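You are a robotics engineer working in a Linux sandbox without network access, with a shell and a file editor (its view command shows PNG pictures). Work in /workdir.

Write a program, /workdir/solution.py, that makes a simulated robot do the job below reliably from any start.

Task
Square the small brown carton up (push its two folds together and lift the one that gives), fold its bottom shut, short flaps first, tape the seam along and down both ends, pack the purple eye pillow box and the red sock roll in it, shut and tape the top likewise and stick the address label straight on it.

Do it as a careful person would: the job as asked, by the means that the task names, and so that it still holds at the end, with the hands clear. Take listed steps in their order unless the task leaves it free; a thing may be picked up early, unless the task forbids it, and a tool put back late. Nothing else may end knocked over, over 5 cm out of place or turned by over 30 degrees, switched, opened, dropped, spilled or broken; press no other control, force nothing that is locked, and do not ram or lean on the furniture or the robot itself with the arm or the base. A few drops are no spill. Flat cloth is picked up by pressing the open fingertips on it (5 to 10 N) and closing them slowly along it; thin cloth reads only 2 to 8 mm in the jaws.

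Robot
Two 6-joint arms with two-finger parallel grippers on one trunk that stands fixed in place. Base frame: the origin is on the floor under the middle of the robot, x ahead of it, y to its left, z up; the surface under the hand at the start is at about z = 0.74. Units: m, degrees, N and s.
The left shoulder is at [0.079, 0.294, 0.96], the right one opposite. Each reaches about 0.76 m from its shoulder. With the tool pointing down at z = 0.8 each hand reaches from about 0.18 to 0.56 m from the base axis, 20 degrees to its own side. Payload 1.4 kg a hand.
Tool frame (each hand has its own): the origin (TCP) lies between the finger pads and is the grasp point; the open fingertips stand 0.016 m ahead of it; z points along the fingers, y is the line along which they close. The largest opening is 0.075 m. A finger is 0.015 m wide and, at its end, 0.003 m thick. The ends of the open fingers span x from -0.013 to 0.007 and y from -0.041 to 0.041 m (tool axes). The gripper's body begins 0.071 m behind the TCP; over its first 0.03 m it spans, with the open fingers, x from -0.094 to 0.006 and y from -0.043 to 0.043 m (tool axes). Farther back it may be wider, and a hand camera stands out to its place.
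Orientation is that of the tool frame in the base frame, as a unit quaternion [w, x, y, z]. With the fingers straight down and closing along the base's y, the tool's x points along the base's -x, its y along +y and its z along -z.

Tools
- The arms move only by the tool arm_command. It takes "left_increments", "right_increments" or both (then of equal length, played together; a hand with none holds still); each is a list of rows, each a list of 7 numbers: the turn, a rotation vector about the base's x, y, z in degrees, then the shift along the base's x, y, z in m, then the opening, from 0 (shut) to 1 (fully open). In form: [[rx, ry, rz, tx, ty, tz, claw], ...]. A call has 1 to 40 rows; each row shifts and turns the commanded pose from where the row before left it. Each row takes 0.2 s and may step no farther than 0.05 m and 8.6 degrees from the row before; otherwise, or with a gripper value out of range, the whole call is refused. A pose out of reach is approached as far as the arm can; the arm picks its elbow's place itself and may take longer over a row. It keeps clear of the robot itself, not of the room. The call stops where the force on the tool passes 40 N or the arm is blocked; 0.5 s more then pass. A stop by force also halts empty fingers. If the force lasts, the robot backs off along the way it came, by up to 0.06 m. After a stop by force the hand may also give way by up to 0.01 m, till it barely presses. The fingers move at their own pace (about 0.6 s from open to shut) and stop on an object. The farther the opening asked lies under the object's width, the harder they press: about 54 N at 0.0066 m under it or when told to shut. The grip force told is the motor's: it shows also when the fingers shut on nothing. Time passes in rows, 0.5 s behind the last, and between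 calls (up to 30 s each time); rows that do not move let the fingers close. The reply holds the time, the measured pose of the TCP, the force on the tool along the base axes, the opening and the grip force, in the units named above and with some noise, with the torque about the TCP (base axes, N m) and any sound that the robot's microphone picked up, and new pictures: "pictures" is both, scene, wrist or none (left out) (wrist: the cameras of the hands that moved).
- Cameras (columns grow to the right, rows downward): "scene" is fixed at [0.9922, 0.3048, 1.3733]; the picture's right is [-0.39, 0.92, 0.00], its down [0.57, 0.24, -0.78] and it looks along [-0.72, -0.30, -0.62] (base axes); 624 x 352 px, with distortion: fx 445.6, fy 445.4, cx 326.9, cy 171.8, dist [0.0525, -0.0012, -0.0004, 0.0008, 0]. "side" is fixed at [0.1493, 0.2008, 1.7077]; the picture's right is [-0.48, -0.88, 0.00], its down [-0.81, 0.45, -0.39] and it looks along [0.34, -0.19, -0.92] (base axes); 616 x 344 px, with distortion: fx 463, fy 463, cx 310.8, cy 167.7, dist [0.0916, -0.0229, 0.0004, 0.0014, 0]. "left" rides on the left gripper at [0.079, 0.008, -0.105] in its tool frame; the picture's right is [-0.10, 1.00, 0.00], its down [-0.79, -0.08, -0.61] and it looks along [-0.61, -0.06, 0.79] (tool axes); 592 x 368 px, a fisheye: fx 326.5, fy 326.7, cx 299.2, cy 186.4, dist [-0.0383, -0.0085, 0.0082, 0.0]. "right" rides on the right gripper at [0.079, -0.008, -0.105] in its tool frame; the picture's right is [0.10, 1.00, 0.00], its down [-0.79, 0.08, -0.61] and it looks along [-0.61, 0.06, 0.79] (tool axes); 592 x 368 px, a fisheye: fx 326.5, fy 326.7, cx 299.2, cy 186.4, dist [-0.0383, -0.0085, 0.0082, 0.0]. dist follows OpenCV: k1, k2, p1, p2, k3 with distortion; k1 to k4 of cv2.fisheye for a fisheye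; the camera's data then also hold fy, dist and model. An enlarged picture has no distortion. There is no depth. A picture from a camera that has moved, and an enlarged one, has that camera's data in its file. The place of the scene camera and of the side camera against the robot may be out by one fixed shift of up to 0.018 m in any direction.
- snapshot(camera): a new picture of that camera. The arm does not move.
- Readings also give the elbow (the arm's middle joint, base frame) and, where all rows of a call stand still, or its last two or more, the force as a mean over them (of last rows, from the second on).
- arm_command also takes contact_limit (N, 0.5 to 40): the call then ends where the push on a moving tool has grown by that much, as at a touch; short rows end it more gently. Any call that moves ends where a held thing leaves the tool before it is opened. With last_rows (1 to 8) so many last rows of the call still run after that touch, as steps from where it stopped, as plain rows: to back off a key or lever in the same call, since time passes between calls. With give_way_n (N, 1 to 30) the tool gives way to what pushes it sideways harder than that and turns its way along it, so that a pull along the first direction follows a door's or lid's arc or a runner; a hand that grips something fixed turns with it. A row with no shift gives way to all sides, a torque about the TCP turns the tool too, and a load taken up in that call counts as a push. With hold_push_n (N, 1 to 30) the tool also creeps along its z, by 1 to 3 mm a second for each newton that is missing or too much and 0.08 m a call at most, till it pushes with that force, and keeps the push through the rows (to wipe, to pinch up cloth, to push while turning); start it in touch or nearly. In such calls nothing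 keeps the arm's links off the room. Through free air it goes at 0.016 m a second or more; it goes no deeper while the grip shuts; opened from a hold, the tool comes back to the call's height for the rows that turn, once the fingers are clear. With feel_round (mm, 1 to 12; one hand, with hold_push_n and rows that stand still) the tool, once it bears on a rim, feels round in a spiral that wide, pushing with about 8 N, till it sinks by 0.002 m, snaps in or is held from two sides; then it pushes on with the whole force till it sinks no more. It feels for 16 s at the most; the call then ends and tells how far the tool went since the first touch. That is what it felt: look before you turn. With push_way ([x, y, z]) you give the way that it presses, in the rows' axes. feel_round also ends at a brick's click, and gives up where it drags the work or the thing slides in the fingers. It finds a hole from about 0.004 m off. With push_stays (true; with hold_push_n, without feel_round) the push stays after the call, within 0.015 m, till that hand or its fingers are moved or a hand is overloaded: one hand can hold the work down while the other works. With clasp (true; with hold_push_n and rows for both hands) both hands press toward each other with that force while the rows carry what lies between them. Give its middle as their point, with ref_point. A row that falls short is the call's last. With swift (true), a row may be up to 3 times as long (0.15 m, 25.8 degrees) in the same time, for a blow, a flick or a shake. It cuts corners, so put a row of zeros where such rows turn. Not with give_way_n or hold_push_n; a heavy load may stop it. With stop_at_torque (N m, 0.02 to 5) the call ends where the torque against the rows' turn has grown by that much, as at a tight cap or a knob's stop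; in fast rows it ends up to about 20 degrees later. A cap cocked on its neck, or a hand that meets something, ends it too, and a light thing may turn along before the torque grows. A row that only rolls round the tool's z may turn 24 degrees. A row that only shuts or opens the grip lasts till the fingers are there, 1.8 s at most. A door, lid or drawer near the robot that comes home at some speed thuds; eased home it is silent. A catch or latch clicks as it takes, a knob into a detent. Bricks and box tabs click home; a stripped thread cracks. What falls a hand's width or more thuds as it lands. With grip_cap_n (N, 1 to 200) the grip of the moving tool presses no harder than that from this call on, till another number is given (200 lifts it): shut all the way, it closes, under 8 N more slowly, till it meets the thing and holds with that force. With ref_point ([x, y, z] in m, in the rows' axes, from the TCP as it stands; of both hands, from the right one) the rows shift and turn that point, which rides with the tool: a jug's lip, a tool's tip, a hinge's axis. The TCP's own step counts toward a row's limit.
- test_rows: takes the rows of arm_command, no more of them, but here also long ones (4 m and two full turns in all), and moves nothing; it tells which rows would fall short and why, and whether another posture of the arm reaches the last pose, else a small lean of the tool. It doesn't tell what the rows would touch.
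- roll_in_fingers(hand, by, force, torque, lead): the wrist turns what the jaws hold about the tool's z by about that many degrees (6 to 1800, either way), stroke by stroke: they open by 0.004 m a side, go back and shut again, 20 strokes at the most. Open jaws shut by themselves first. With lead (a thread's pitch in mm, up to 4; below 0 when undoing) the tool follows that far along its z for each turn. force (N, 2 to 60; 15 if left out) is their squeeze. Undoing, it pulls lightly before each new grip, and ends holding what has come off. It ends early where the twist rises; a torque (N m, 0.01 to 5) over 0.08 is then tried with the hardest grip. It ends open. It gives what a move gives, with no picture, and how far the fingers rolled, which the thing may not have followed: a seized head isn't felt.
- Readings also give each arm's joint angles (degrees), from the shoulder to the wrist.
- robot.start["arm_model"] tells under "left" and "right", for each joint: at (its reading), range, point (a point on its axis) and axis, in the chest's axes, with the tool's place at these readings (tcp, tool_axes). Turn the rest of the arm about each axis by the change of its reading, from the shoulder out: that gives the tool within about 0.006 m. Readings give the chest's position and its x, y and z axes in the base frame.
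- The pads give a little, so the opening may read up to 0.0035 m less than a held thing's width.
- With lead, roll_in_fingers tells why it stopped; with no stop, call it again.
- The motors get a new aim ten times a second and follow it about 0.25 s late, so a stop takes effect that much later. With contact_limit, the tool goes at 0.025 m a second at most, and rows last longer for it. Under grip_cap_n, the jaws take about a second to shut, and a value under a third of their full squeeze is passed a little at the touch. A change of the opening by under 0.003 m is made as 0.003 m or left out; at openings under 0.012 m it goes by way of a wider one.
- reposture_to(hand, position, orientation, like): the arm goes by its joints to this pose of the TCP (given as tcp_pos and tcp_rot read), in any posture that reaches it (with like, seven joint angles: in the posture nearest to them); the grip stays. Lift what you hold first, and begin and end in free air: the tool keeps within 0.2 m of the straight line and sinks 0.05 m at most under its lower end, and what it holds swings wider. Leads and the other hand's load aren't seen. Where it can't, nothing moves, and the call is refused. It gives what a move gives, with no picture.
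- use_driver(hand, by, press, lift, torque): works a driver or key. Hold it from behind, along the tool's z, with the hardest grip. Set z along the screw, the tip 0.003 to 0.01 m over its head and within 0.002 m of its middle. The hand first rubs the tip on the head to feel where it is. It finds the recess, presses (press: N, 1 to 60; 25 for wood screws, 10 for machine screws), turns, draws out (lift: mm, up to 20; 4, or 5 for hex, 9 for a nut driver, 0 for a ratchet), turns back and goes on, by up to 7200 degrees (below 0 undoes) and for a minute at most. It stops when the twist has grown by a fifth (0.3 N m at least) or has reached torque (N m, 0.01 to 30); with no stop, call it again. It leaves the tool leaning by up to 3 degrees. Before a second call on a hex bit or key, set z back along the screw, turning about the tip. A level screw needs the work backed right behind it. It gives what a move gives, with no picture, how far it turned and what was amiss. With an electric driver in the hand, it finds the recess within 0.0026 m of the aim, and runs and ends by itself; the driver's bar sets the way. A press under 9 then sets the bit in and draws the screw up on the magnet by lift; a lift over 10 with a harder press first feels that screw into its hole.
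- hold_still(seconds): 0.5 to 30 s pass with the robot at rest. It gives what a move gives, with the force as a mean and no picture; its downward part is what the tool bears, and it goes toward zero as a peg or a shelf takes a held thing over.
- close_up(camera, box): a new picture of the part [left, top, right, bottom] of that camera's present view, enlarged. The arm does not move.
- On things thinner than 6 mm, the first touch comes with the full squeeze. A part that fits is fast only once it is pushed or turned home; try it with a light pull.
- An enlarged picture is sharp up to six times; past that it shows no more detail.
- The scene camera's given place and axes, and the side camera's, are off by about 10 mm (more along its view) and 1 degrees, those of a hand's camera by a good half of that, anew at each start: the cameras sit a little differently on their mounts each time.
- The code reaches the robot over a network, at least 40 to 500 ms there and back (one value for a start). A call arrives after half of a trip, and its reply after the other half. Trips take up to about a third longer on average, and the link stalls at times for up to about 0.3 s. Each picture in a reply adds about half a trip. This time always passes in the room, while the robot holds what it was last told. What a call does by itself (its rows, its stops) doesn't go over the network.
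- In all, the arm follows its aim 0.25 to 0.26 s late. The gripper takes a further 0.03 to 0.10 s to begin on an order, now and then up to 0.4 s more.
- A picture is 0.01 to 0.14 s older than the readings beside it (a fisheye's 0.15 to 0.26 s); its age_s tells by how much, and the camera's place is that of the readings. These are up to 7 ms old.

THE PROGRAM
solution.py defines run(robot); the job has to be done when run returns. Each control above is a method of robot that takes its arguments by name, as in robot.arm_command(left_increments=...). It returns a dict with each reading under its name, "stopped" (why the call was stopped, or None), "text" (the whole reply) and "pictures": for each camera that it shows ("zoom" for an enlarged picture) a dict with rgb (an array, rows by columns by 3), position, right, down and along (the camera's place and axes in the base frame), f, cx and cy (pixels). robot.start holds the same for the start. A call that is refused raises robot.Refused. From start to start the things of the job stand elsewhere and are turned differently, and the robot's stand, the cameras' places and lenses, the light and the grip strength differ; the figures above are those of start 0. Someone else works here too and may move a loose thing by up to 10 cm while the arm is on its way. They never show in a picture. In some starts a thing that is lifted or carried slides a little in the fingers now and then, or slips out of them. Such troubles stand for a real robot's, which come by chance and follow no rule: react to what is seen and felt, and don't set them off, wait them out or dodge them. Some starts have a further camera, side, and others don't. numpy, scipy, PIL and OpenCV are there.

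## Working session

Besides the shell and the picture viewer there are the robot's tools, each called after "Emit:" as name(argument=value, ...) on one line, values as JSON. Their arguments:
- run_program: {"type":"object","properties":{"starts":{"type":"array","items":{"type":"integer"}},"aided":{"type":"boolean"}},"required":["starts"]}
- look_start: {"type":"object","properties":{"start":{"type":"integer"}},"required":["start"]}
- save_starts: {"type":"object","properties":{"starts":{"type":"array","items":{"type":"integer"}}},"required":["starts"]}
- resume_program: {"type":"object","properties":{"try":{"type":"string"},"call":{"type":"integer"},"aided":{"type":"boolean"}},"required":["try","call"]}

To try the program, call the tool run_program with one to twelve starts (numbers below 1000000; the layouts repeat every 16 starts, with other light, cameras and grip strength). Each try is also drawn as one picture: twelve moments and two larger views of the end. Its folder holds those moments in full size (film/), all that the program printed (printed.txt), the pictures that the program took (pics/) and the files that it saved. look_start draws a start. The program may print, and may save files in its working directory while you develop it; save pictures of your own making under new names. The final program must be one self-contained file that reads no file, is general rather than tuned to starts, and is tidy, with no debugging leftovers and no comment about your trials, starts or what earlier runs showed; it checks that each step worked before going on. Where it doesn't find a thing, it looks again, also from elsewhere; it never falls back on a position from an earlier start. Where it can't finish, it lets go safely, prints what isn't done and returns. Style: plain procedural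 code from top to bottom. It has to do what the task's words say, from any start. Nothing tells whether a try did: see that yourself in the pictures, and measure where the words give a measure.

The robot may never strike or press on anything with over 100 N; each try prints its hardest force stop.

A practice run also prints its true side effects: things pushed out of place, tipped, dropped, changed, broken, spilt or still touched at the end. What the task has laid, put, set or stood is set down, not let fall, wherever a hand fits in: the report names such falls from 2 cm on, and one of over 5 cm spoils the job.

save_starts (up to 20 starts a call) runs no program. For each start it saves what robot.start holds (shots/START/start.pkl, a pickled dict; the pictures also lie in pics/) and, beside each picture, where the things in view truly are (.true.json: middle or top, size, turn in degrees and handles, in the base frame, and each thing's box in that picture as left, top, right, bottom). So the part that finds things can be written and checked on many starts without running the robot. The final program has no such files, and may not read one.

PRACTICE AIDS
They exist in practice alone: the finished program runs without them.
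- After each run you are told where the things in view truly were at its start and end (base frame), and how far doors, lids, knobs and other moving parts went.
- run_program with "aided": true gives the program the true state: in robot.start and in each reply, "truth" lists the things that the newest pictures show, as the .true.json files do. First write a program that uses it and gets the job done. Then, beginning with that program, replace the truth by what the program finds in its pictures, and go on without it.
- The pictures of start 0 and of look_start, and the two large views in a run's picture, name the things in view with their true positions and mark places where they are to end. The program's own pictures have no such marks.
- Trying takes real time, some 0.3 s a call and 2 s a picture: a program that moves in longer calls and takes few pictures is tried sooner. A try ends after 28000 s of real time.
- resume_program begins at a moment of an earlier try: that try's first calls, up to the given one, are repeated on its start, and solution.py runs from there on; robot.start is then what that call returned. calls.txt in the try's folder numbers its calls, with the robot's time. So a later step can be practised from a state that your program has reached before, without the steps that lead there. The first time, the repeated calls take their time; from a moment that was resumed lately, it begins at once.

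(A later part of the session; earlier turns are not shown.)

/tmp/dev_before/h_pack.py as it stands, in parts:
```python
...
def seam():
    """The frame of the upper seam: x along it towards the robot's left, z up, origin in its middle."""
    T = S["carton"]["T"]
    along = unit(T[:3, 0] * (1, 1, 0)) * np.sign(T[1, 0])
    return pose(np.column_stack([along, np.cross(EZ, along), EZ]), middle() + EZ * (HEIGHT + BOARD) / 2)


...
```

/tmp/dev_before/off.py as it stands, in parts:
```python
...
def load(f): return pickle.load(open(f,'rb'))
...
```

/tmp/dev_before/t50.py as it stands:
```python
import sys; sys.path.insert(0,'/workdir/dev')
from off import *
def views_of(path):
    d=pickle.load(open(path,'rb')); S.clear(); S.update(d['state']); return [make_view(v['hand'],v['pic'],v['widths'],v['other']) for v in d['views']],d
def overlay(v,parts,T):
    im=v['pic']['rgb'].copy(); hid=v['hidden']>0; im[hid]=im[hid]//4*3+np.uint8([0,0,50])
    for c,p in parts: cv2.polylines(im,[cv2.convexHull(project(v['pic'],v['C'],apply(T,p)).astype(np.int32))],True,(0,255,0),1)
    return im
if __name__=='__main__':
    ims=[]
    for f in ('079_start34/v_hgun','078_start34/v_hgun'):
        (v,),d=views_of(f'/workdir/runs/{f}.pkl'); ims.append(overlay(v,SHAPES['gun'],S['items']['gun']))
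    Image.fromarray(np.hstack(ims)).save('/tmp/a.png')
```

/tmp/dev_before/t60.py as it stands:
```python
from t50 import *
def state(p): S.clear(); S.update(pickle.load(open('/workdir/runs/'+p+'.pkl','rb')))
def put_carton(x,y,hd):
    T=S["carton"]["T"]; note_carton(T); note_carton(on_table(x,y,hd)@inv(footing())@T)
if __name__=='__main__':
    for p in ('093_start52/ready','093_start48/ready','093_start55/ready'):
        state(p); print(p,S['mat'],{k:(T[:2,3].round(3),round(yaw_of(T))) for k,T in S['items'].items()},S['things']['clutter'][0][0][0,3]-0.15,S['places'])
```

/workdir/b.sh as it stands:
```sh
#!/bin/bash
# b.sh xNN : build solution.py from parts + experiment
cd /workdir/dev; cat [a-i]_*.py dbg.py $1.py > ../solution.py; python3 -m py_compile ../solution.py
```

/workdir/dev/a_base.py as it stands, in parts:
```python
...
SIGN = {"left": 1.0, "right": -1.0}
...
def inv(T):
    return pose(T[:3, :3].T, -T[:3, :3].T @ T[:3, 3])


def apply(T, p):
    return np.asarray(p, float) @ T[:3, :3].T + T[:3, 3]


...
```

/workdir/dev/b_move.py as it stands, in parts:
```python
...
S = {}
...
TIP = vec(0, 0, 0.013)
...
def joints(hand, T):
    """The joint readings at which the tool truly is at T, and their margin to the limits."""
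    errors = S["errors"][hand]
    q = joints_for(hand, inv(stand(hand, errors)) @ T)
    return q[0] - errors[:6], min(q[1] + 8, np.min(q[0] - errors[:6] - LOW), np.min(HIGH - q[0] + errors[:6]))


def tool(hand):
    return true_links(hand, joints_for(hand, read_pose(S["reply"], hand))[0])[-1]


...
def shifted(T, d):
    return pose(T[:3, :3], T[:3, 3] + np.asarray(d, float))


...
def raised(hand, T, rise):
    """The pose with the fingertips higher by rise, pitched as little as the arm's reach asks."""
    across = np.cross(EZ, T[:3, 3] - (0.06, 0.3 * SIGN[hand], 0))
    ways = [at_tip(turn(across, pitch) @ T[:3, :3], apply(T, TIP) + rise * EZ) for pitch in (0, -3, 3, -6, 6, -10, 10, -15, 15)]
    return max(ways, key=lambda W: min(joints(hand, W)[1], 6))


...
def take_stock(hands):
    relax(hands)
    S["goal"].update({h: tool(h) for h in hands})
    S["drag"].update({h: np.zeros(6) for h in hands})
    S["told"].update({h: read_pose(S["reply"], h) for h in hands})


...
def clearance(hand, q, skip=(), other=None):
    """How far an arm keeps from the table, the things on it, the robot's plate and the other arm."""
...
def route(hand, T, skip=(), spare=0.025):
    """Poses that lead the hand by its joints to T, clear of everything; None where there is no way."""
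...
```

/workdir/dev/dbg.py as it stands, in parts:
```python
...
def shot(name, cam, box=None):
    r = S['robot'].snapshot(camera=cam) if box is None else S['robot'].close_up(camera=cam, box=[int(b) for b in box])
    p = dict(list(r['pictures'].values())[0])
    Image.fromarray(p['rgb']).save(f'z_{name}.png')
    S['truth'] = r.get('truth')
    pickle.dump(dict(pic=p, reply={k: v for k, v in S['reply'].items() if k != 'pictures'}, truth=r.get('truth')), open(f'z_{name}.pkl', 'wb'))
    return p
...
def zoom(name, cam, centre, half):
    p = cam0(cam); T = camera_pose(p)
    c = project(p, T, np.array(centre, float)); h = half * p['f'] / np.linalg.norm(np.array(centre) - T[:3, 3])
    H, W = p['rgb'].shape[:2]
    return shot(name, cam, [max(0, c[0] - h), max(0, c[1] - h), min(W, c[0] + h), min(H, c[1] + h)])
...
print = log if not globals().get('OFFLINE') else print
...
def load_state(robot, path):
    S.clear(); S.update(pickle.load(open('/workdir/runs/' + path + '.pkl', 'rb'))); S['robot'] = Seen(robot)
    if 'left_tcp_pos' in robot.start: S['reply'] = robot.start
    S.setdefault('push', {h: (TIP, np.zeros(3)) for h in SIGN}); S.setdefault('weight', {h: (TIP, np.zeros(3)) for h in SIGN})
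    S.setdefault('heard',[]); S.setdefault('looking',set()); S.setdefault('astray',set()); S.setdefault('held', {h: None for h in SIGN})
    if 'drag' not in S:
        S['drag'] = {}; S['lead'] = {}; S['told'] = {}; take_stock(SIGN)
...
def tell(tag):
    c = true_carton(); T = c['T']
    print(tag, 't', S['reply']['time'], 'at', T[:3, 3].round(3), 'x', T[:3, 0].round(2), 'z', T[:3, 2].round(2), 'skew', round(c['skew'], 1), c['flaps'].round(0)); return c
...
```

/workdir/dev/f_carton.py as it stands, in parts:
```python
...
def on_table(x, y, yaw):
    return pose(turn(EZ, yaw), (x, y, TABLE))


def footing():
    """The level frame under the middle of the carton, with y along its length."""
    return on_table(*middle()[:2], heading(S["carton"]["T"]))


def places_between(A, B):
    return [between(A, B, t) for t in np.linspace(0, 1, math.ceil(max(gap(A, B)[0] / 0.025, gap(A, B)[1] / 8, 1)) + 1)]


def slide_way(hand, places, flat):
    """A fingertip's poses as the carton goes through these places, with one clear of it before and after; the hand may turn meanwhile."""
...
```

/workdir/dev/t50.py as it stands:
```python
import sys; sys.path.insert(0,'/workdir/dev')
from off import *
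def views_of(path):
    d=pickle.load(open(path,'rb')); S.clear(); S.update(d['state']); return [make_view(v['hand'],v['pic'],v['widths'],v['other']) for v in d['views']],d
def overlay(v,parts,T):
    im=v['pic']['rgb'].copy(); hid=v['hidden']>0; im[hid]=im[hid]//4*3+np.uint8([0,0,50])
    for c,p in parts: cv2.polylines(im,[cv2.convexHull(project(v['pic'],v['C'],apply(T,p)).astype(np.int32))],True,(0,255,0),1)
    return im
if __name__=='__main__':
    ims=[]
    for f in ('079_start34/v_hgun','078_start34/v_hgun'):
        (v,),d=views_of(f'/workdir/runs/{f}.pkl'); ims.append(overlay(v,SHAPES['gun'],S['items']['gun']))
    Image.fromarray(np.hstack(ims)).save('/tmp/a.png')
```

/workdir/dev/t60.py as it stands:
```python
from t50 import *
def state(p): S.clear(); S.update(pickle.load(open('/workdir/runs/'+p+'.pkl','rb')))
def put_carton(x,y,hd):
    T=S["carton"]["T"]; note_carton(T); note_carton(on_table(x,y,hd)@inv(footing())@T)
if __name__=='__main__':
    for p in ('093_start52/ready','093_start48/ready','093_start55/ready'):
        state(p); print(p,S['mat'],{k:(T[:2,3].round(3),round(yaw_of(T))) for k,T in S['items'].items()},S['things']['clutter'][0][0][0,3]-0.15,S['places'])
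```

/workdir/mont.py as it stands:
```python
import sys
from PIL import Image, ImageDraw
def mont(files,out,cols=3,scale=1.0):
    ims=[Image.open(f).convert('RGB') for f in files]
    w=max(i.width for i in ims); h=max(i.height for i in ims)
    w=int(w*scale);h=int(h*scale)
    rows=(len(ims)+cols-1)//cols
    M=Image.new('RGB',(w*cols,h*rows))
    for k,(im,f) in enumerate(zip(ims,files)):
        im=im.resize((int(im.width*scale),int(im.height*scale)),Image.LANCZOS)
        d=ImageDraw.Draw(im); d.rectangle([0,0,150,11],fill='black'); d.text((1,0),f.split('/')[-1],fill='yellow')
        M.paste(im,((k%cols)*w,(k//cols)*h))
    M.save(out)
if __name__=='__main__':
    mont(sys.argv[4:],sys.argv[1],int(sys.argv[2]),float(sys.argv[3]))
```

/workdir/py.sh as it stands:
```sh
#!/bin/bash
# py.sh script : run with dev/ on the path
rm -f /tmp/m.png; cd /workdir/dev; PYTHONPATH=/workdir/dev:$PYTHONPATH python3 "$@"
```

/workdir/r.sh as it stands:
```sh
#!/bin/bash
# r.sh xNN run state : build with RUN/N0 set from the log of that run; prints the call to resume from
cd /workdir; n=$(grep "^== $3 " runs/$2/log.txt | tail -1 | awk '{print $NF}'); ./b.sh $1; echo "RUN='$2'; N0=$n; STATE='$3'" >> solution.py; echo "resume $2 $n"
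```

View /tmp/m.png

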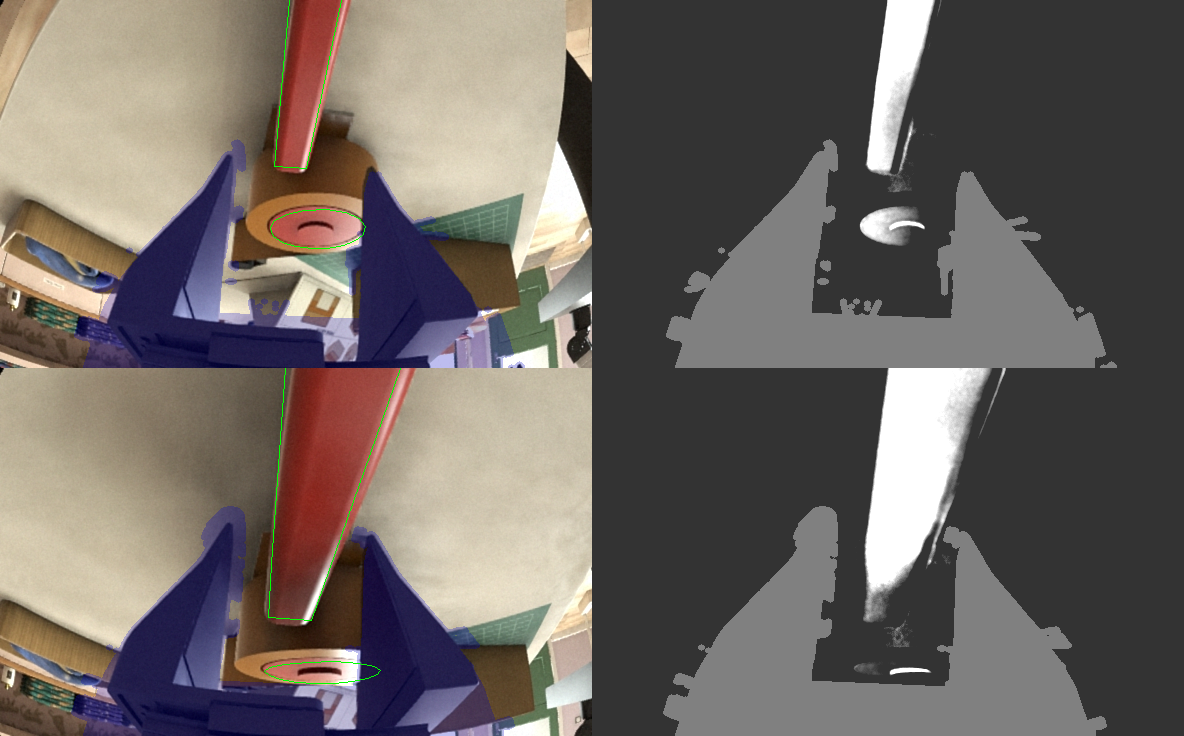

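```bash
cd /workdir; cat > /tmp/o1.py <<'E'
from t60 import *
(v0,v1),d=views_of('/workdir/runs/120_start129/v_c25.pkl'); S['reply']=pickle.load(open('/workdir/runs/120_start129/turned.pkl','rb'))['reply']
print(S['carton'],S['places'],S['mat'])
A,B=footing(),on_table(*S['places']['packing'])
corner = shifted(B, math.copysign(0.03, (A - B)[:3, 3] @ B[:3, 1]) * B[:3, 1])
places = places_between(A, corner) + places_between(corner, B)[1:]
S['claw']=dict(left=0.,right=0.)
for h in SIGN:
    way=slide_way(h,places,False); T=raised(h,way[0],0.04); S['claw'][h]=1.0
    print(h,apply(inv(seam()),apply(T,TIP)),T[:3,:3].round(2).tolist(),joints(h,T),clearance(h,joints(h,T)[0]))
    r=route(h,T); print([ (round(clearance(h,joints(h,P)[0]),3),joints(h,P)[0].round().astype(int).tolist()) for P in r[::2]+r[-1:]])
E
./py.sh /tmp/o1.py; grep -vE "shift|^heard|  spot|^(gun|box|sock) " runs/120_start127/log.txt | cut -c1-260 | grep -B3 -A6 "  ! [0-9]* [0-9.]* [^h]" | head -70
```

```text
{'T': array([[-0.2921, -0.9564, -0.    ,  0.5066],
       [ 0.9564, -0.2921, -0.    , -0.0193],
       [ 0.    , -0.    ,  1.    ,  0.7925],
       [ 0.    ,  0.    ,  0.    ,  1.    ]]), 'skew': 90, 'flaps': array([90., 90., 90., 90.,  0.,  0.,  0.,  0.])} {'standing': (0.428, -0.125, 42), 'bottom': (0.428, -0.135, 44), 'rolling': (0.428, -0.03, 0), 'packing': (0.428, 0.01, 42), 'top': (0.428, -0.135, 43.5), 'flat': (np.float64(0.48), -0.05, 20)} [ 0.508 -0.064]
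left [ 0.1331 -0.0004  0.0094] [[-0.83, -0.55, 0.07], [-0.36, 0.45, -0.82], [0.42, -0.71, -0.57]] (array([ 4.3839, 44.6556, 91.5851, 34.8199, 36.9046, 46.936 ]), np.float64(34.90458813919525)) -0.0063367780761319475
[(np.float64(0.056), [24, 20, 82, 61, 74, 22]), (np.float64(0.039), [20, 23, 83, 56, 66, 27]), (np.float64(0.022), [15, 29, 85, 50, 57, 33]), (np.float64(0.026), [10, 34, 87, 43, 47, 39]), (np.float64(0.002), [4, 40, 89, 37, 37, 45]), (np.float64(-0.006), [4, 45, 92, 35, 37, 47])]
right [-0.1369 -0.      0.0081] [[-0.38, 0.92, 0.14], [0.85, 0.28, 0.46], [0.38, 0.29, -0.88]] (array([ 4.9518, 48.842 , 69.7663, 52.6415, 65.2249, 75.1845]), np.float64(35.35848548914943)) 0.01988488714756788
[(np.float64(0.06), [31, 9, 85, 68, 91, 8]), (np.float64(0.061), [29, 12, 83, 65, 89, 14]), (np.float64(0.068), [26, 15, 81, 63, 88, 21]), (np.float64(0.067), [23, 18, 79, 60, 87, 27]), (np.float64(0.054), [21, 21, 77, 58, 85, 34]), (np.float64(0.047), [18, 24, 75, 55, 84, 40]), (np.float64(0.042), [16, 27, 73, 53, 82, 47]), (np.float64(0.039), [13, 31, 71, 50, 81, 54]), (np.float64(0.041), [11, 34, 69, 48, 79, 60]), (np.float64(0.039), [9, 37, 68, 47, 77, 66]), (np.float64(0.046), [6, 41, 67, 46, 75, 71]), (np.float64(0.049), [5, 44, 67, 46, 72, 75]), (np.float64(0.041), [4, 48, 67, 49, 68, 78]), (np.float64(0.02), [5, 49, 70, 53, 65, 75]), (np.float64(0.02), [5, 49, 70, 53, 65, 75])]
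took gun 1.00 0.0218 [0. 0. 0.]
took sock 0.24 0.0524 [-1.5 -0.   0. ]
== clear t 140 real 58 call 79
  ! 82 144.8 right hand out of reach, approached as far as the arm can: row 6 (row 6: the arm would meet the robot's body; short by 0.027 m and 4.0 degrees)
  ! 83 145.5 right hand out of reach, approached as far as the arm can: row 1 (row 1: the arm would meet the robot's body; short by 0.039 m and 7.0 degrees)
  realign left True [0.006 1.075]
  realign right True [0.006 1.223]
1 see t 161 mid [ 0.337 -0.038  0.746] hd 8.9 sk 2.0 sh 0.69 [0 0 0 0] | off [-1  2  0] 1.0 sk 2 [0 0 0 0]
2 see t 183 mid [ 0.384 -0.116  0.746] hd -0.7 sk 2.0 sh 0.78 [0 0 0 0] | off [-3 -2  0] 1.6 sk 2 [0 0 0 0]
104 sk 107 lift 0 lf [ 79 744] L [ 92 162] R [-9 -5] [[-1, -1], [-2, 4]]
3 see t 232 mid [ 0.382 -0.072  0.805] hd -1.6 sk 55.4 sh 0.80 [0 0 0 0] | off [ 0  0 -1] 0.6 sk 57 [0 0 0 0]
--
17 see t 786 mid [0.413 0.012 0.792] hd 40.5 sk 90.0 sh 0.65 [ 6 87  0 72] | off [-3  1  0] 0.4 sk 87 [ 0 87  0 72]
  rated 0.49
  rated hold 0.64
  ! 506 814.2 left hand out of reach, approached as far as the arm can: row 1 (row 1: the arm would meet the other arm; short by 0.007 m and 1.0 degrees)
  ! 507 815.0 left hand out of reach, approached as far as the arm can: row 1 (row 1: the arm would meet the other arm; short by 0.014 m and 3.0 degrees) | right hand out of reach, approached as far as the arm can: row 1 (row 1: the arm would meet the other ar
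  ! 508 815.8 stopped in row 1 (left hand): the arm was blocked (arm near the other arm); the commanded pose is now the measured one
RETRY t 816 call 508 a move was stopped in row 1 (left hand): the arm was blocked (arm near the other arm); the commanded pose is no ['shut_end', 'fold_long', 'turn_flap', 'move']
== trouble1 508
  realign left True [0.01  2.358]
  realign right True [0.005 1.364]
18 see t 846 mid [0.415 0.01  0.792] hd 41.2 sk 90.0 sh 0.68 [ 6 84  0 75] | off [0 1 0] 0.9 sk 88 [ 1 87  0 72]
  rated 1.17
--
23 see t 994 mid [ 0.431 -0.132  0.792] hd 44.3 sk 90.0 sh 0.59 [51 90 51 90] | off [ 3 -4  0] 0.1 sk 88 [53 89 48 89]
tape 0.02 -26 [  0.024   1.      0.951   0.85    0.     50.     50.    330.      0.001   0.059]
took gun 1.02 0.0218 [ 2.5  0.  -2. ]
  ! 658 1019.9 stopped in row 5 (right hand): the held thing left the tool; the commanded pose is now the measured one
RETRY t 1020 call 658 a move was stopped in row 5 (right hand): the held thing left the tool; the commanded pose is now the measured  ['tape_end', 'tape_seam', 'take', 'move']
== trouble2 658
  realign right True [0.003 0.167]
  realign left True [0.008 0.685]
24 see t 1051 mid [ 0.424 -0.129  0.792] hd 44.2 sk 90.0 sh 0.60 [54 90 51 90] | off [-4 -2  0] 0.2 sk 88 [53 90 53 89]
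tape 0.38 -26 [  0.384   1.002   0.722   0.85    0.     50.     50.    330.      0.001   0.061]
```

```bash
cd /workdir; cat > dev/x57.py <<'E'
RUN=None
@guarded
def run(robot):
    load_state(robot,RUN+'/'+STATE); take_stock(SIGN)
    c=tell('now'); print(tool('left').round(3), S['reply']['left_wrist_force'])
    for t in S['truth']:
        if 'carton' not in t['name']: print(t['name'],t['centre'],t.get('size'))
    zoom('a','scene',c['T'][:3,3]+(0,0.05,0.08),0.3); shot('l','left')
E
./r.sh x57 120_start129 turned
```

```text
resume 120_start129 503
```

Emit:
resume_program(try="120_start129", call=508, aided=true)

```text
start 129: the program ran to its end; ended at 906 s after 5 calls; force stops 0; side effects: mail carton left top is still touched; picture: runs/121_start129/film.png
truly, at the start (base frame, m): small brown carton middle [0.478, -0.006, 0.742], turned -100.0 degrees; purple eye pillow box middle [0.428, 0.217, 0.758], turned 174.0 degrees; small brown carton inside top [0.434, 0.002, 0.818], turned -100.0 degrees; red sock roll middle [0.425, -0.303, 0.76], turned -84.0 degrees; address label middle [0.576, 0.331, 0.815], turned -94.0 degrees; small brown carton back bottom flap middle [0.364, -0.138, 0.751], turned to 0.0 degrees (shut 90.0, open 0.0); small brown carton back wall middle [0.452, -0.154, 0.751], turned to 178.0 degrees (shut 90.0, open 0.0); small brown carton left bottom flap middle [0.401, 0.043, 0.748], turned to 0.0 degrees (shut 90.0, open 0.0); small brown carton back top flap middle [0.539, -0.169, 0.751], turned to 0.0 degrees (shut 90.0, open 0.0); small brown carton front bottom flap middle [0.391, 0.01, 0.742], turned to 0.0 degrees (shut 90.0, open 0.0); small brown carton left wall middle [0.484, 0.028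, 0.748], turned to 2.0 degrees (shut 90.0, open 0.0); label feeder middle [0.602, 0.329, 0.777], turned -94.0 degrees; small brown carton front top flap middle [0.566, -0.022, 0.742], turned to 0.0 degrees (shut 90.0, open 0.0); small brown carton left top flap middle [0.568, 0.013, 0.748], turned to 0.0 degrees (shut 90.0, open 0.0)
truly, at the end (base frame, m): small brown carton middle [0.569, 0.014, 0.792], turned -75.0 degrees; purple eye pillow box middle [0.37, 0.321, 0.758], turned 172.0 degrees; small brown carton inside top [0.495, -0.005, 0.748], turned -75.0 degrees; red sock roll middle [0.379, -0.318, 0.76], turned -83.0 degrees; address label middle [0.576, 0.331, 0.815], turned -94.0 degrees; small brown carton left top flap middle [0.467, 0.099, 0.877], turned to 1.4 degrees (shut 90.0, open 0.0); small brown carton left wall middle [0.467, 0.1, 0.792], turned to 87.4 degrees (shut 90.0, open 0.0); small brown carton back top flap middle [0.423, -0.031, 0.881], turned to 1.2 degrees (shut 90.0, open 0.0); small brown carton front top flap middle [0.57, 0.015, 0.881], turned to -0.6 degrees (shut 90.0, open 0.0); small brown carton left bottom flap middle [0.478, 0.063, 0.746], turned to 89.8 degrees (shut 90.0, open 0.0); small brown carton back wall middle [0.422, -0.031, 0.792], turned to 92.6 degrees (shut 90.0, open 0.0); small brown carton front bottom flap middle [0.532, 0.005, 0.742], turned to 90.1 degrees (shut 90.0, open 0.0); small brown carton back bottom flap middle [0.459, -0.021, 0.742], turned to 90.1 degrees (shut 90.0, open 0.0); small brown carton right top flap middle [0.524, -0.116, 0.877], turned to 1.2 degrees (shut 90.0, open 0.0); small brown carton right bottom flap middle [0.513, -0.08, 0.746], turned to 89.8 degrees (shut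 90.0, open 0.0); small brown carton right wall middle [0.524, -0.117, 0.792], turned to 87.4 degrees (shut 90.0, open 0.0)
truly, parts that move: small brown carton back bottom flap turns from 90 (shut) to 0 (open) degrees: 0 at the start, -1.9 to 90.3 on the way, 90.1 at the end; small brown carton back wall turns from 90 (shut) to 0 (open) degrees: 178 at the start, 45 to 178 on the way, 92.6 at the end; small brown carton left bottom flap turns from 90 (shut) to 0 (open) degrees: 0 at the start, 0 to 152.9 on the way, 89.8 at the end; small brown carton back top flap turns from 90 (shut) to 0 (open) degrees: 0 at the start, 0 to 4.3 on the way, 1.2 at the end; small brown carton front bottom flap turns from 90 (shut) to 0 (open) degrees: 0 at the start, -0.8 to 90.3 on the way, 90.1 at the end; small brown carton left wall turns from 90 (shut) to 0 (open) degrees: 2 at the start, 2 to 135 on the way, 87.4 at the end; small brown carton front top flap turns from 90 (shut) to 0 (open) degrees: 0 at the start, -0.8 to 9.3 on the way, -0.6 at the end; small brown carton left top flap turns from 90 (shut) to 0 (open) degrees: 0 at the start, -1.5 to 5.4 on the way, 1.4 at the end
```

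```bash
cd /workdir; cat runs/121_start129/log.txt | cut -c1-200; python3 mont.py /tmp/m.png 2 1 runs/121_start129/z_a.png runs/121_start129/z_l.png
```

```text
now t 904.1 at [ 0.495 -0.005  0.792] x [-0.26  0.97  0.  ] z [ 0. -0.  1.] skew 87.4 [90. 90. 90. 90. -1.  1.  1.  1.]
[[-0.873 -0.481  0.079  0.476]
 [-0.274  0.35  -0.896  0.108]
 [ 0.403 -0.804 -0.437  0.92 ]
 [ 0.     0.     0.     1.   ]] [-0.1, 0.1, 12.5]
purple eye pillow box [0.37, 0.321, 0.758] [0.052, 0.125, 0.036]
red sock roll [0.379, -0.318, 0.76] [0.052, 0.116, 0.04]
address label [0.576, 0.331, 0.815] [0.076, 0.114, 0.0]
```

View /tmp/m.png

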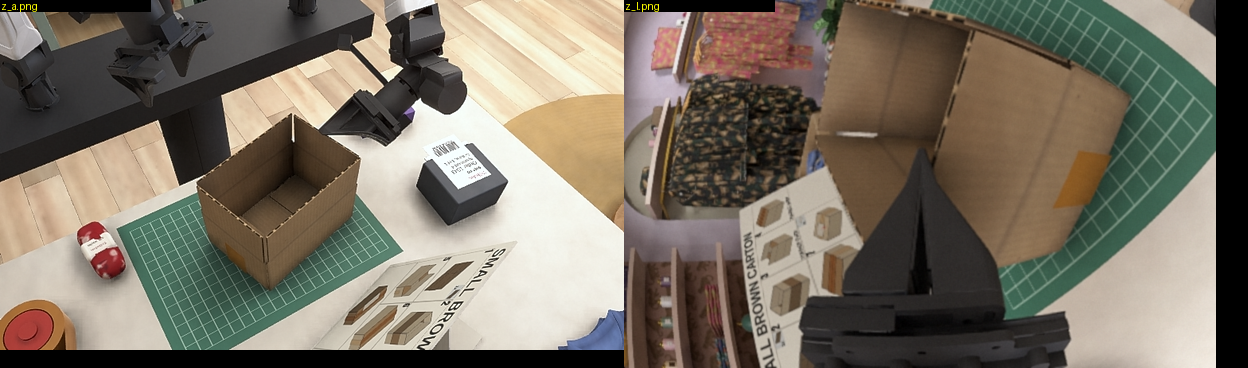

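```bash
cd /workdir; grep "realign.*False" runs/11[5-9]_*/log.txt runs/120_*/log.txt | cut -c1-120; grep -n "S\[\"views\"\]\|see_carton(" dev/h_label.py; cat dev/h_label.py; sed -n 140,265p dev/e_cal.py
```

```text
runs/116_start103/log.txt:  realign right False [ 0.063 14.933]
runs/120_start129/log.txt:  realign left False [0.06  9.781]
94:        see_carton()
99:    see_carton()
102:    _, x = climb(lambda x: likeness(S["views"], paper, D @ pose(turn(EZ, x[2]), (x[0], x[1], 0)))[0], np.zeros(3), (0.008, 0.008, 6), 4)
103:    print("label seen", (x * (1000, 1000, 1)).round(1), shows(S["views"], paper, D @ pose(turn(EZ, x[2]), (x[0], x[1], 0))), S["why"]); lab("label", inv(gauge()) @ D)  # dev
104:    if not shows(S["views"], paper, D @ pose(turn(EZ, x[2]), (x[0], x[1], 0)), 0.5):


# ---------------------------------------------------------------- the label
# The label's frame has x from its free end to its far end and z up.

def label_grip(L, pitch, roll, along, up):
    return L @ at_tip(aim(turn(EY, pitch) @ EX, roll * EY), (along, 0, up), vec(0, 0, 0.016))


def take_label():
    """Pinches the label's free end and peels it off the feeder; returns to which side the hand's camera is."""
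    for _ in range(4):
        L = locate("label")
        S["claw"]["left"] = 0.5
        grips = [(roll, pitch, label_grip(L, pitch, roll, -0.043, 0)) for roll in (-1, 1) for pitch in (35, 45)]
        rating, roll, T = max(((min(ease("left", [T, backed(T, 0.04)], ("label", "arm")), 0.6) - pitch / 200 - roll / 10, roll, T)
                               for roll, pitch, T in grips), key=lambda o: o[0])
        print("take label", round(rating, 2), roll)  # dev
        if rating < -0.4:
            raise Trouble("the left hand cannot reach the label")
        travel("left", backed(T, 0.04), 0.5, exact=True)
        if not unmoved("label"):
            continue
        move({"left": T}, step=0.008)
        if not unmoved("label"):
            move({"left": backed(T, 0.04)})
            continue
        settle({"left": T})
        move({}, {"left": 0.2}, wait=1, grip_cap_n=200)
        move({"left": shifted(T, 0.012 * EZ)}, {"left": 0.0}, step=0.005, wait=4)
        move({"left": [shifted(T, up * EZ - back * L[:3, 0]) for back, up in ((0.01, 0.016), (0.02, 0.026), (0.03, 0.05), (0.04, 0.1))]}, step=0.005)
        if shows([look("left")], [("dark", block((-0.02, 0.05), (-0.03, 0.03), (0,)))], L, -0.3):
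            print("  label off", S["why"])  # dev
            S["load"]["left"] = np.array([(x, 0.01 * roll * k, z, 0.025) for k, z in enumerate((0.03, 0.065, 0.1)) for x in (-0.02, 0.02)])
            return roll
        print("  label still on", S["why"])  # dev
    raise Trouble("the label does not come off its feeder")


def lay_label(roll):
    """Lays the held label on a long flap, far end first, and presses it on with the other hand; notes its place."""
    F, best = seam(), (-0.5, None, None, None)
    S["claw"].update(left=0.0, right=0.0)
    load, S["load"]["left"] = S["load"]["left"], None
    for side, pitch in itertools.product((1, -1), (24, 30, 36)):
        D = F @ pose(turn(EZ, 180), (0, side * 0.036, 0))
        way = [label_grip(D, pitch, roll, 0.057 - 0.098 * math.cos(a), 0.098 * math.sin(a)) for a in np.radians((pitch + 14, 28, 20, 13, 7))]
        way = [shifted(way[0], 0.03 * EZ)] + way
        left = arm_at("left", way[-1])
        for lean, toward, spin in itertools.product((15, 30), range(-150, 1, 30), range(0, 360, 45)):
            R = D[:3, :3] @ turn(EZ, toward) @ turn(EY, lean) @ turn(EZ, spin) @ aim(-EZ, EX)
            poses = [at_tip(R, apply(D, (x, 0, 0))) for x in (0.045, 0)]
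            rating = min(ease("left", way[::5], ("carton", "arm")), ease("right", poses, ("carton", "arm")))
            if rating > best[0]:
                rating = min(rating, apart(left, arm_at("right", poses[1])) / 0.02, 0.8) - pitch / 200 - lean / 300
                best = max(best, (rating, D, way, R), key=lambda b: b[0])
    rating, D, way, R = best
    print("label", round(rating, 2), D is not None and D[:3, 3])  # dev
    if D is None:
        raise Trouble("the hands cannot lay the label on")

    def press(x, force, rise=0.0):
        push("right", -force * EZ)
        move({"right": at_tip(R, apply(D, (x, 0, rise)), vec(0, 0, 0.016))}, step=0.012)

    def dab(x):
        for force, rise in ((0, 0.008), (0, 0), (7, 0)):
            press(x, force, rise)

    S["load"]["left"] = load
    travel("left", way[0], exact=True)
    S["load"]["left"], S["label"] = None, inv(S["carton"]["T"]) @ D
    for T in way[1:]:
        mend(["left"], 0.8)
        move({"left": T}, step=0.008)
    travel("right", at_tip(R, apply(D, (0.04, 0, 0.03))), 0.0, exact=True)
    dab(0.04)
    press(0.04, 0, 0.008)
    dab(0.005)
    move({"left": shifted(way[-1], 0.004 * EZ)}, {"left": 0.15}, wait=2)
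    move({"left": shifted(way[-1], 0.006 * EZ - 0.04 * D[:3, 0])}, step=0.005)
    travel("left", rest_pose("left"))
    press(0.005, 0, 0.008)
    for x in (-0.025, -0.047):
        dab(x)
        press(x, 0, 0.008)
    press(x, 0, 0.04)
    travel("right", rest_pose("right"))


def stick_label():
    """Sticks the label on beside the seam, and sees that it lies there, straight."""
    if "label" not in S and S["load"]["left"] is None:
        see_carton()
        travel("right", rest_pose("right"))
        S["camera side"] = take_label()
    if "label" not in S:
        lay_label(S["camera side"])
    see_carton()
    D = S["carton"]["T"] @ S["label"]
    paper = [("paper", block((-0.057, 0.057), (-0.038, 0.038), (0,)))]
    _, x = climb(lambda x: likeness(S["views"], paper, D @ pose(turn(EZ, x[2]), (x[0], x[1], 0)))[0], np.zeros(3), (0.008, 0.008, 6), 4)
    print("label seen", (x * (1000, 1000, 1)).round(1), shows(S["views"], paper, D @ pose(turn(EZ, x[2]), (x[0], x[1], 0))), S["why"]); lab("label", inv(gauge()) @ D)  # dev
    if not shows(S["views"], paper, D @ pose(turn(EZ, x[2]), (x[0], x[1], 0)), 0.5):
        del S["label"]
        raise Trouble("the label is not on the carton")
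    if abs(x[2]) > 8:
        print(f"Not done as asked: the label is on, but {abs(x[2]):.0f} degrees askew.")
        shown &= level_map(view, view["like"], TABLE)[0] < 0.3
        total, count = total + (green - 0.4) * shown, count + shown
    return vec(*best_rectangle(total / np.maximum(count, 1), (0.32, 0.44), [0], 0.02)[1:3])


def see_fingertips(hand, views):
    """The open fingertips' pixels, from the mean of pictures with changing backgrounds."""
    mean = np.mean([v["pic"]["rgb"][..., :2].mean(2) for v in views], 0).astype(np.float32)
    tips = []
    for u, v in project(views[0]["pic"], mount(hand, np.zeros(18)), FINGERTIPS).astype(int):
        window = mean[v - 55:v + 65, u - 55:u + 55]
        limit = (np.percentile(window[-25:], 15) + np.median(window[:55])) / 2
        dark = (cv2.resize(window, None, fx=4, fy=4, interpolation=cv2.INTER_CUBIC) < limit).astype(np.uint8)
        _, labels, boxes, _ = cv2.connectedComponentsWithStats(cv2.morphologyEx(dark, cv2.MORPH_OPEN, np.ones((5, 5))))
        k = np.bincount(labels[-1][labels[-1] > 0]).argmax()
        top = boxes[k, 1]
        tips.append((u - 55.5 + (np.flatnonzero(labels[top + 6] == k).mean() + 0.5) / 4, v - 55.5 + top / 4))
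    return np.array(tips)


def camera_on(view, slabs, reaches):
    """Where the camera must be for the slabs to lie on the picture, and how firmly that is known."""
    def camera(x):
        return view["C"] @ pose(rot(x[:3]), x[3:])
    x, share = fit_edges([view], lambda x: (slabs, [camera(x)]), np.zeros(6), [0.06] * 3 + [0.015] * 3, reaches)
    C = camera(x)
    edges = find_edges(view, C, slabs, 3)
    if share < 0.5:
        return None
    edges = {k: v[(edges["weight"] > 0) & (np.abs(edges["offset"]) < 1.5)] for k, v in edges.items()}
    r = edge_misses(view, C, slabs, edges)
    J = np.column_stack([(edge_misses(view, C @ pose(rot(d[:3]), d[3:]), slabs, edges) - r) / 1e-5 for d in np.eye(6) * 1e-5])
    doubt = np.linalg.inv(J.T @ J / 8 + np.eye(6)) + np.diag([0.002] * 3 + [0.0007] * 3) ** 2
    return C, np.linalg.cholesky(np.linalg.inv(doubt)).T


def solve_errors(views, tips, place):
    """Fits both arms' errors and the flat carton's place to the cameras' poses against the carton."""
    views, doubt = [v for v in views if v.get("against")], (0.03, 0.03, 5)

    def misses(x):
        errors = {"left": USUAL + x[:18] * SPREAD, "right": USUAL + x[18:36] * SPREAD}
        carton = flat_pose(*(place + x[36:] * doubt))
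        out = [x]
        for v in views:
            e = errors[v["hand"]]
            E = inv(carton @ v["against"][0]) @ true_links(v["hand"], v["q"], e)[-1] @ mount(v["hand"], e)
            r = v["against"][1] @ np.r_[unrot(E[:3, :3]), E[:3, 3]]
            out.append(r / (1 + r @ r / 30) ** 0.25)
        for h, (pic, pixels) in tips.items():
            out.append((project(pic, mount(h, errors[h]), FINGERTIPS) - pixels).ravel() / 0.7)
        return np.concatenate(out)
    x = least_squares(misses, np.zeros(39), ftol=1e-4).x
    S["errors"] = {"left": USUAL + x[:18] * SPREAD, "right": USUAL + x[18:36] * SPREAD}
    S["goal"] = {h: true_links(h, joints_for(h, S["told"][h])[0] - S["lead"][h] - STICK * S["drag"][h])[-1] for h in SIGN}
    return place + x[36:] * doubt


def viewpoints(hand, target, count, chance):
    """Tool poses in widely differing postures whose camera has the target in the upper middle of its picture."""
    found = []
    while len(found) < 60:
        q = chance.uniform((-15, -25, 35, 0, 35, -105), (70, 65, 150, 82, 145, 105))
        T = links(hand, q)[-1]
        d = apply(inv(T @ mount(hand, np.zeros(18))), target)
        far = np.linalg.norm(d)
        if (0.29 < far < 0.42 and abs(d[0]) < 0.2 * far and -0.33 * far < d[1] < -0.12 * far and d[2] > 0
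                and T[2, 3] > 0.88 and SIGN[hand] * T[1, 3] > -0.12 and clearance(hand, q) > 0.04):
            found.append(q)
    chosen = [joints(hand, S["goal"][hand])[0]]
    for _ in range(count):
        chosen.append(max(found, key=lambda q: min(np.linalg.norm((q - c) * (1, 1, 1, 1, 1, 0.4)) for c in chosen)))
    order = [chosen.pop(0)]
    while chosen:
        order.append(chosen.pop(int(np.argmin([np.abs((q - order[-1]) * (1, 1, 1, 1, 1, 0.6)).max() for q in chosen]))))
    return order[1:]


def rest_pose(hand):
    return links(hand, vec(-25, -25, 125, 55, 90, 0))[-1]


def calibrate():
    """Looks at the flat carton from many postures to learn each arm's errors, and notes the carton and the mat."""
    S["things"]["leaflet"] = [(pose(turn(EY, 18), (0.645, 0.02, 0.87)), vec(0.04, 0.35, 0.15))]
    S["things"]["clutter"] = [(pose(np.eye(3), (0.5, 0, TABLE)), vec(0.3, 0.8, 0.08))]
    for q in ((25, -20, 110, 70, 95, 25), (32, -28, 118, 74, 95, 32), (18, -10, 105, 72, 95, 18)):
        for hand in SIGN:
            travel(hand, links(hand, vec(*q))[-1], 1.0)
        views = [look(hand) for hand in SIGN]
        place = find_flat_carton(views)
        if place is not None:
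            break
    else:
        raise Trouble("the flat carton is not to be seen")
    place, chance, tips = np.array(place), np.random.default_rng(1), {}

    def measure(view, reaches):
        carton = flat_pose(*place)
        view["C"] = true_links(view["hand"], view["q"])[-1] @ mount(view["hand"], S["errors"][view["hand"]])
        seen = camera_on(view, carton_slabs(carton, 2, [0] * 8), reaches)
        view["against"] = seen and (inv(carton) @ seen[0], seen[1])

    for view in views:
        measure(view, (48, 36, 24, 16, 10, 6, 4, 3))
    for hand in SIGN:
        travel(OTHER[hand], rest_pose(OTHER[hand]))
        for k, q in enumerate(viewpoints(hand, vec(*place[:2], TABLE), 7, chance)):
            if k in (0, 2, 4):
                place = solve_errors(views, tips, place)
            travel(hand, true_links(hand, q)[-1])
            views.append(look(hand))
            measure(views[-1], (40, 28, 16, 10, 6, 4, 3))
        own = [v for v in views if v["hand"] == hand]
        tips[hand] = own[0]["pic"], see_fingertips(hand, own)
    place = solve_errors(views, tips, place)
    for view in views:
        measure(view, (10, 6, 4, 3))
    place = solve_errors(views, tips, place)
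    for view in views:
        view["C"] = true_links(view["hand"], view["q"])[-1] @ mount(view["hand"], S["errors"][view["hand"]])
    S["mat"] = find_mat(views)
    note_carton(flat_pose(*place), 2, np.zeros(8))
    if min(sum(bool(v["against"]) for v in views if v["hand"] == h) for h in SIGN) < 5:
        raise Trouble("the hands' cameras do not show the carton well enough")
    set_gauge(place)  # dev
```

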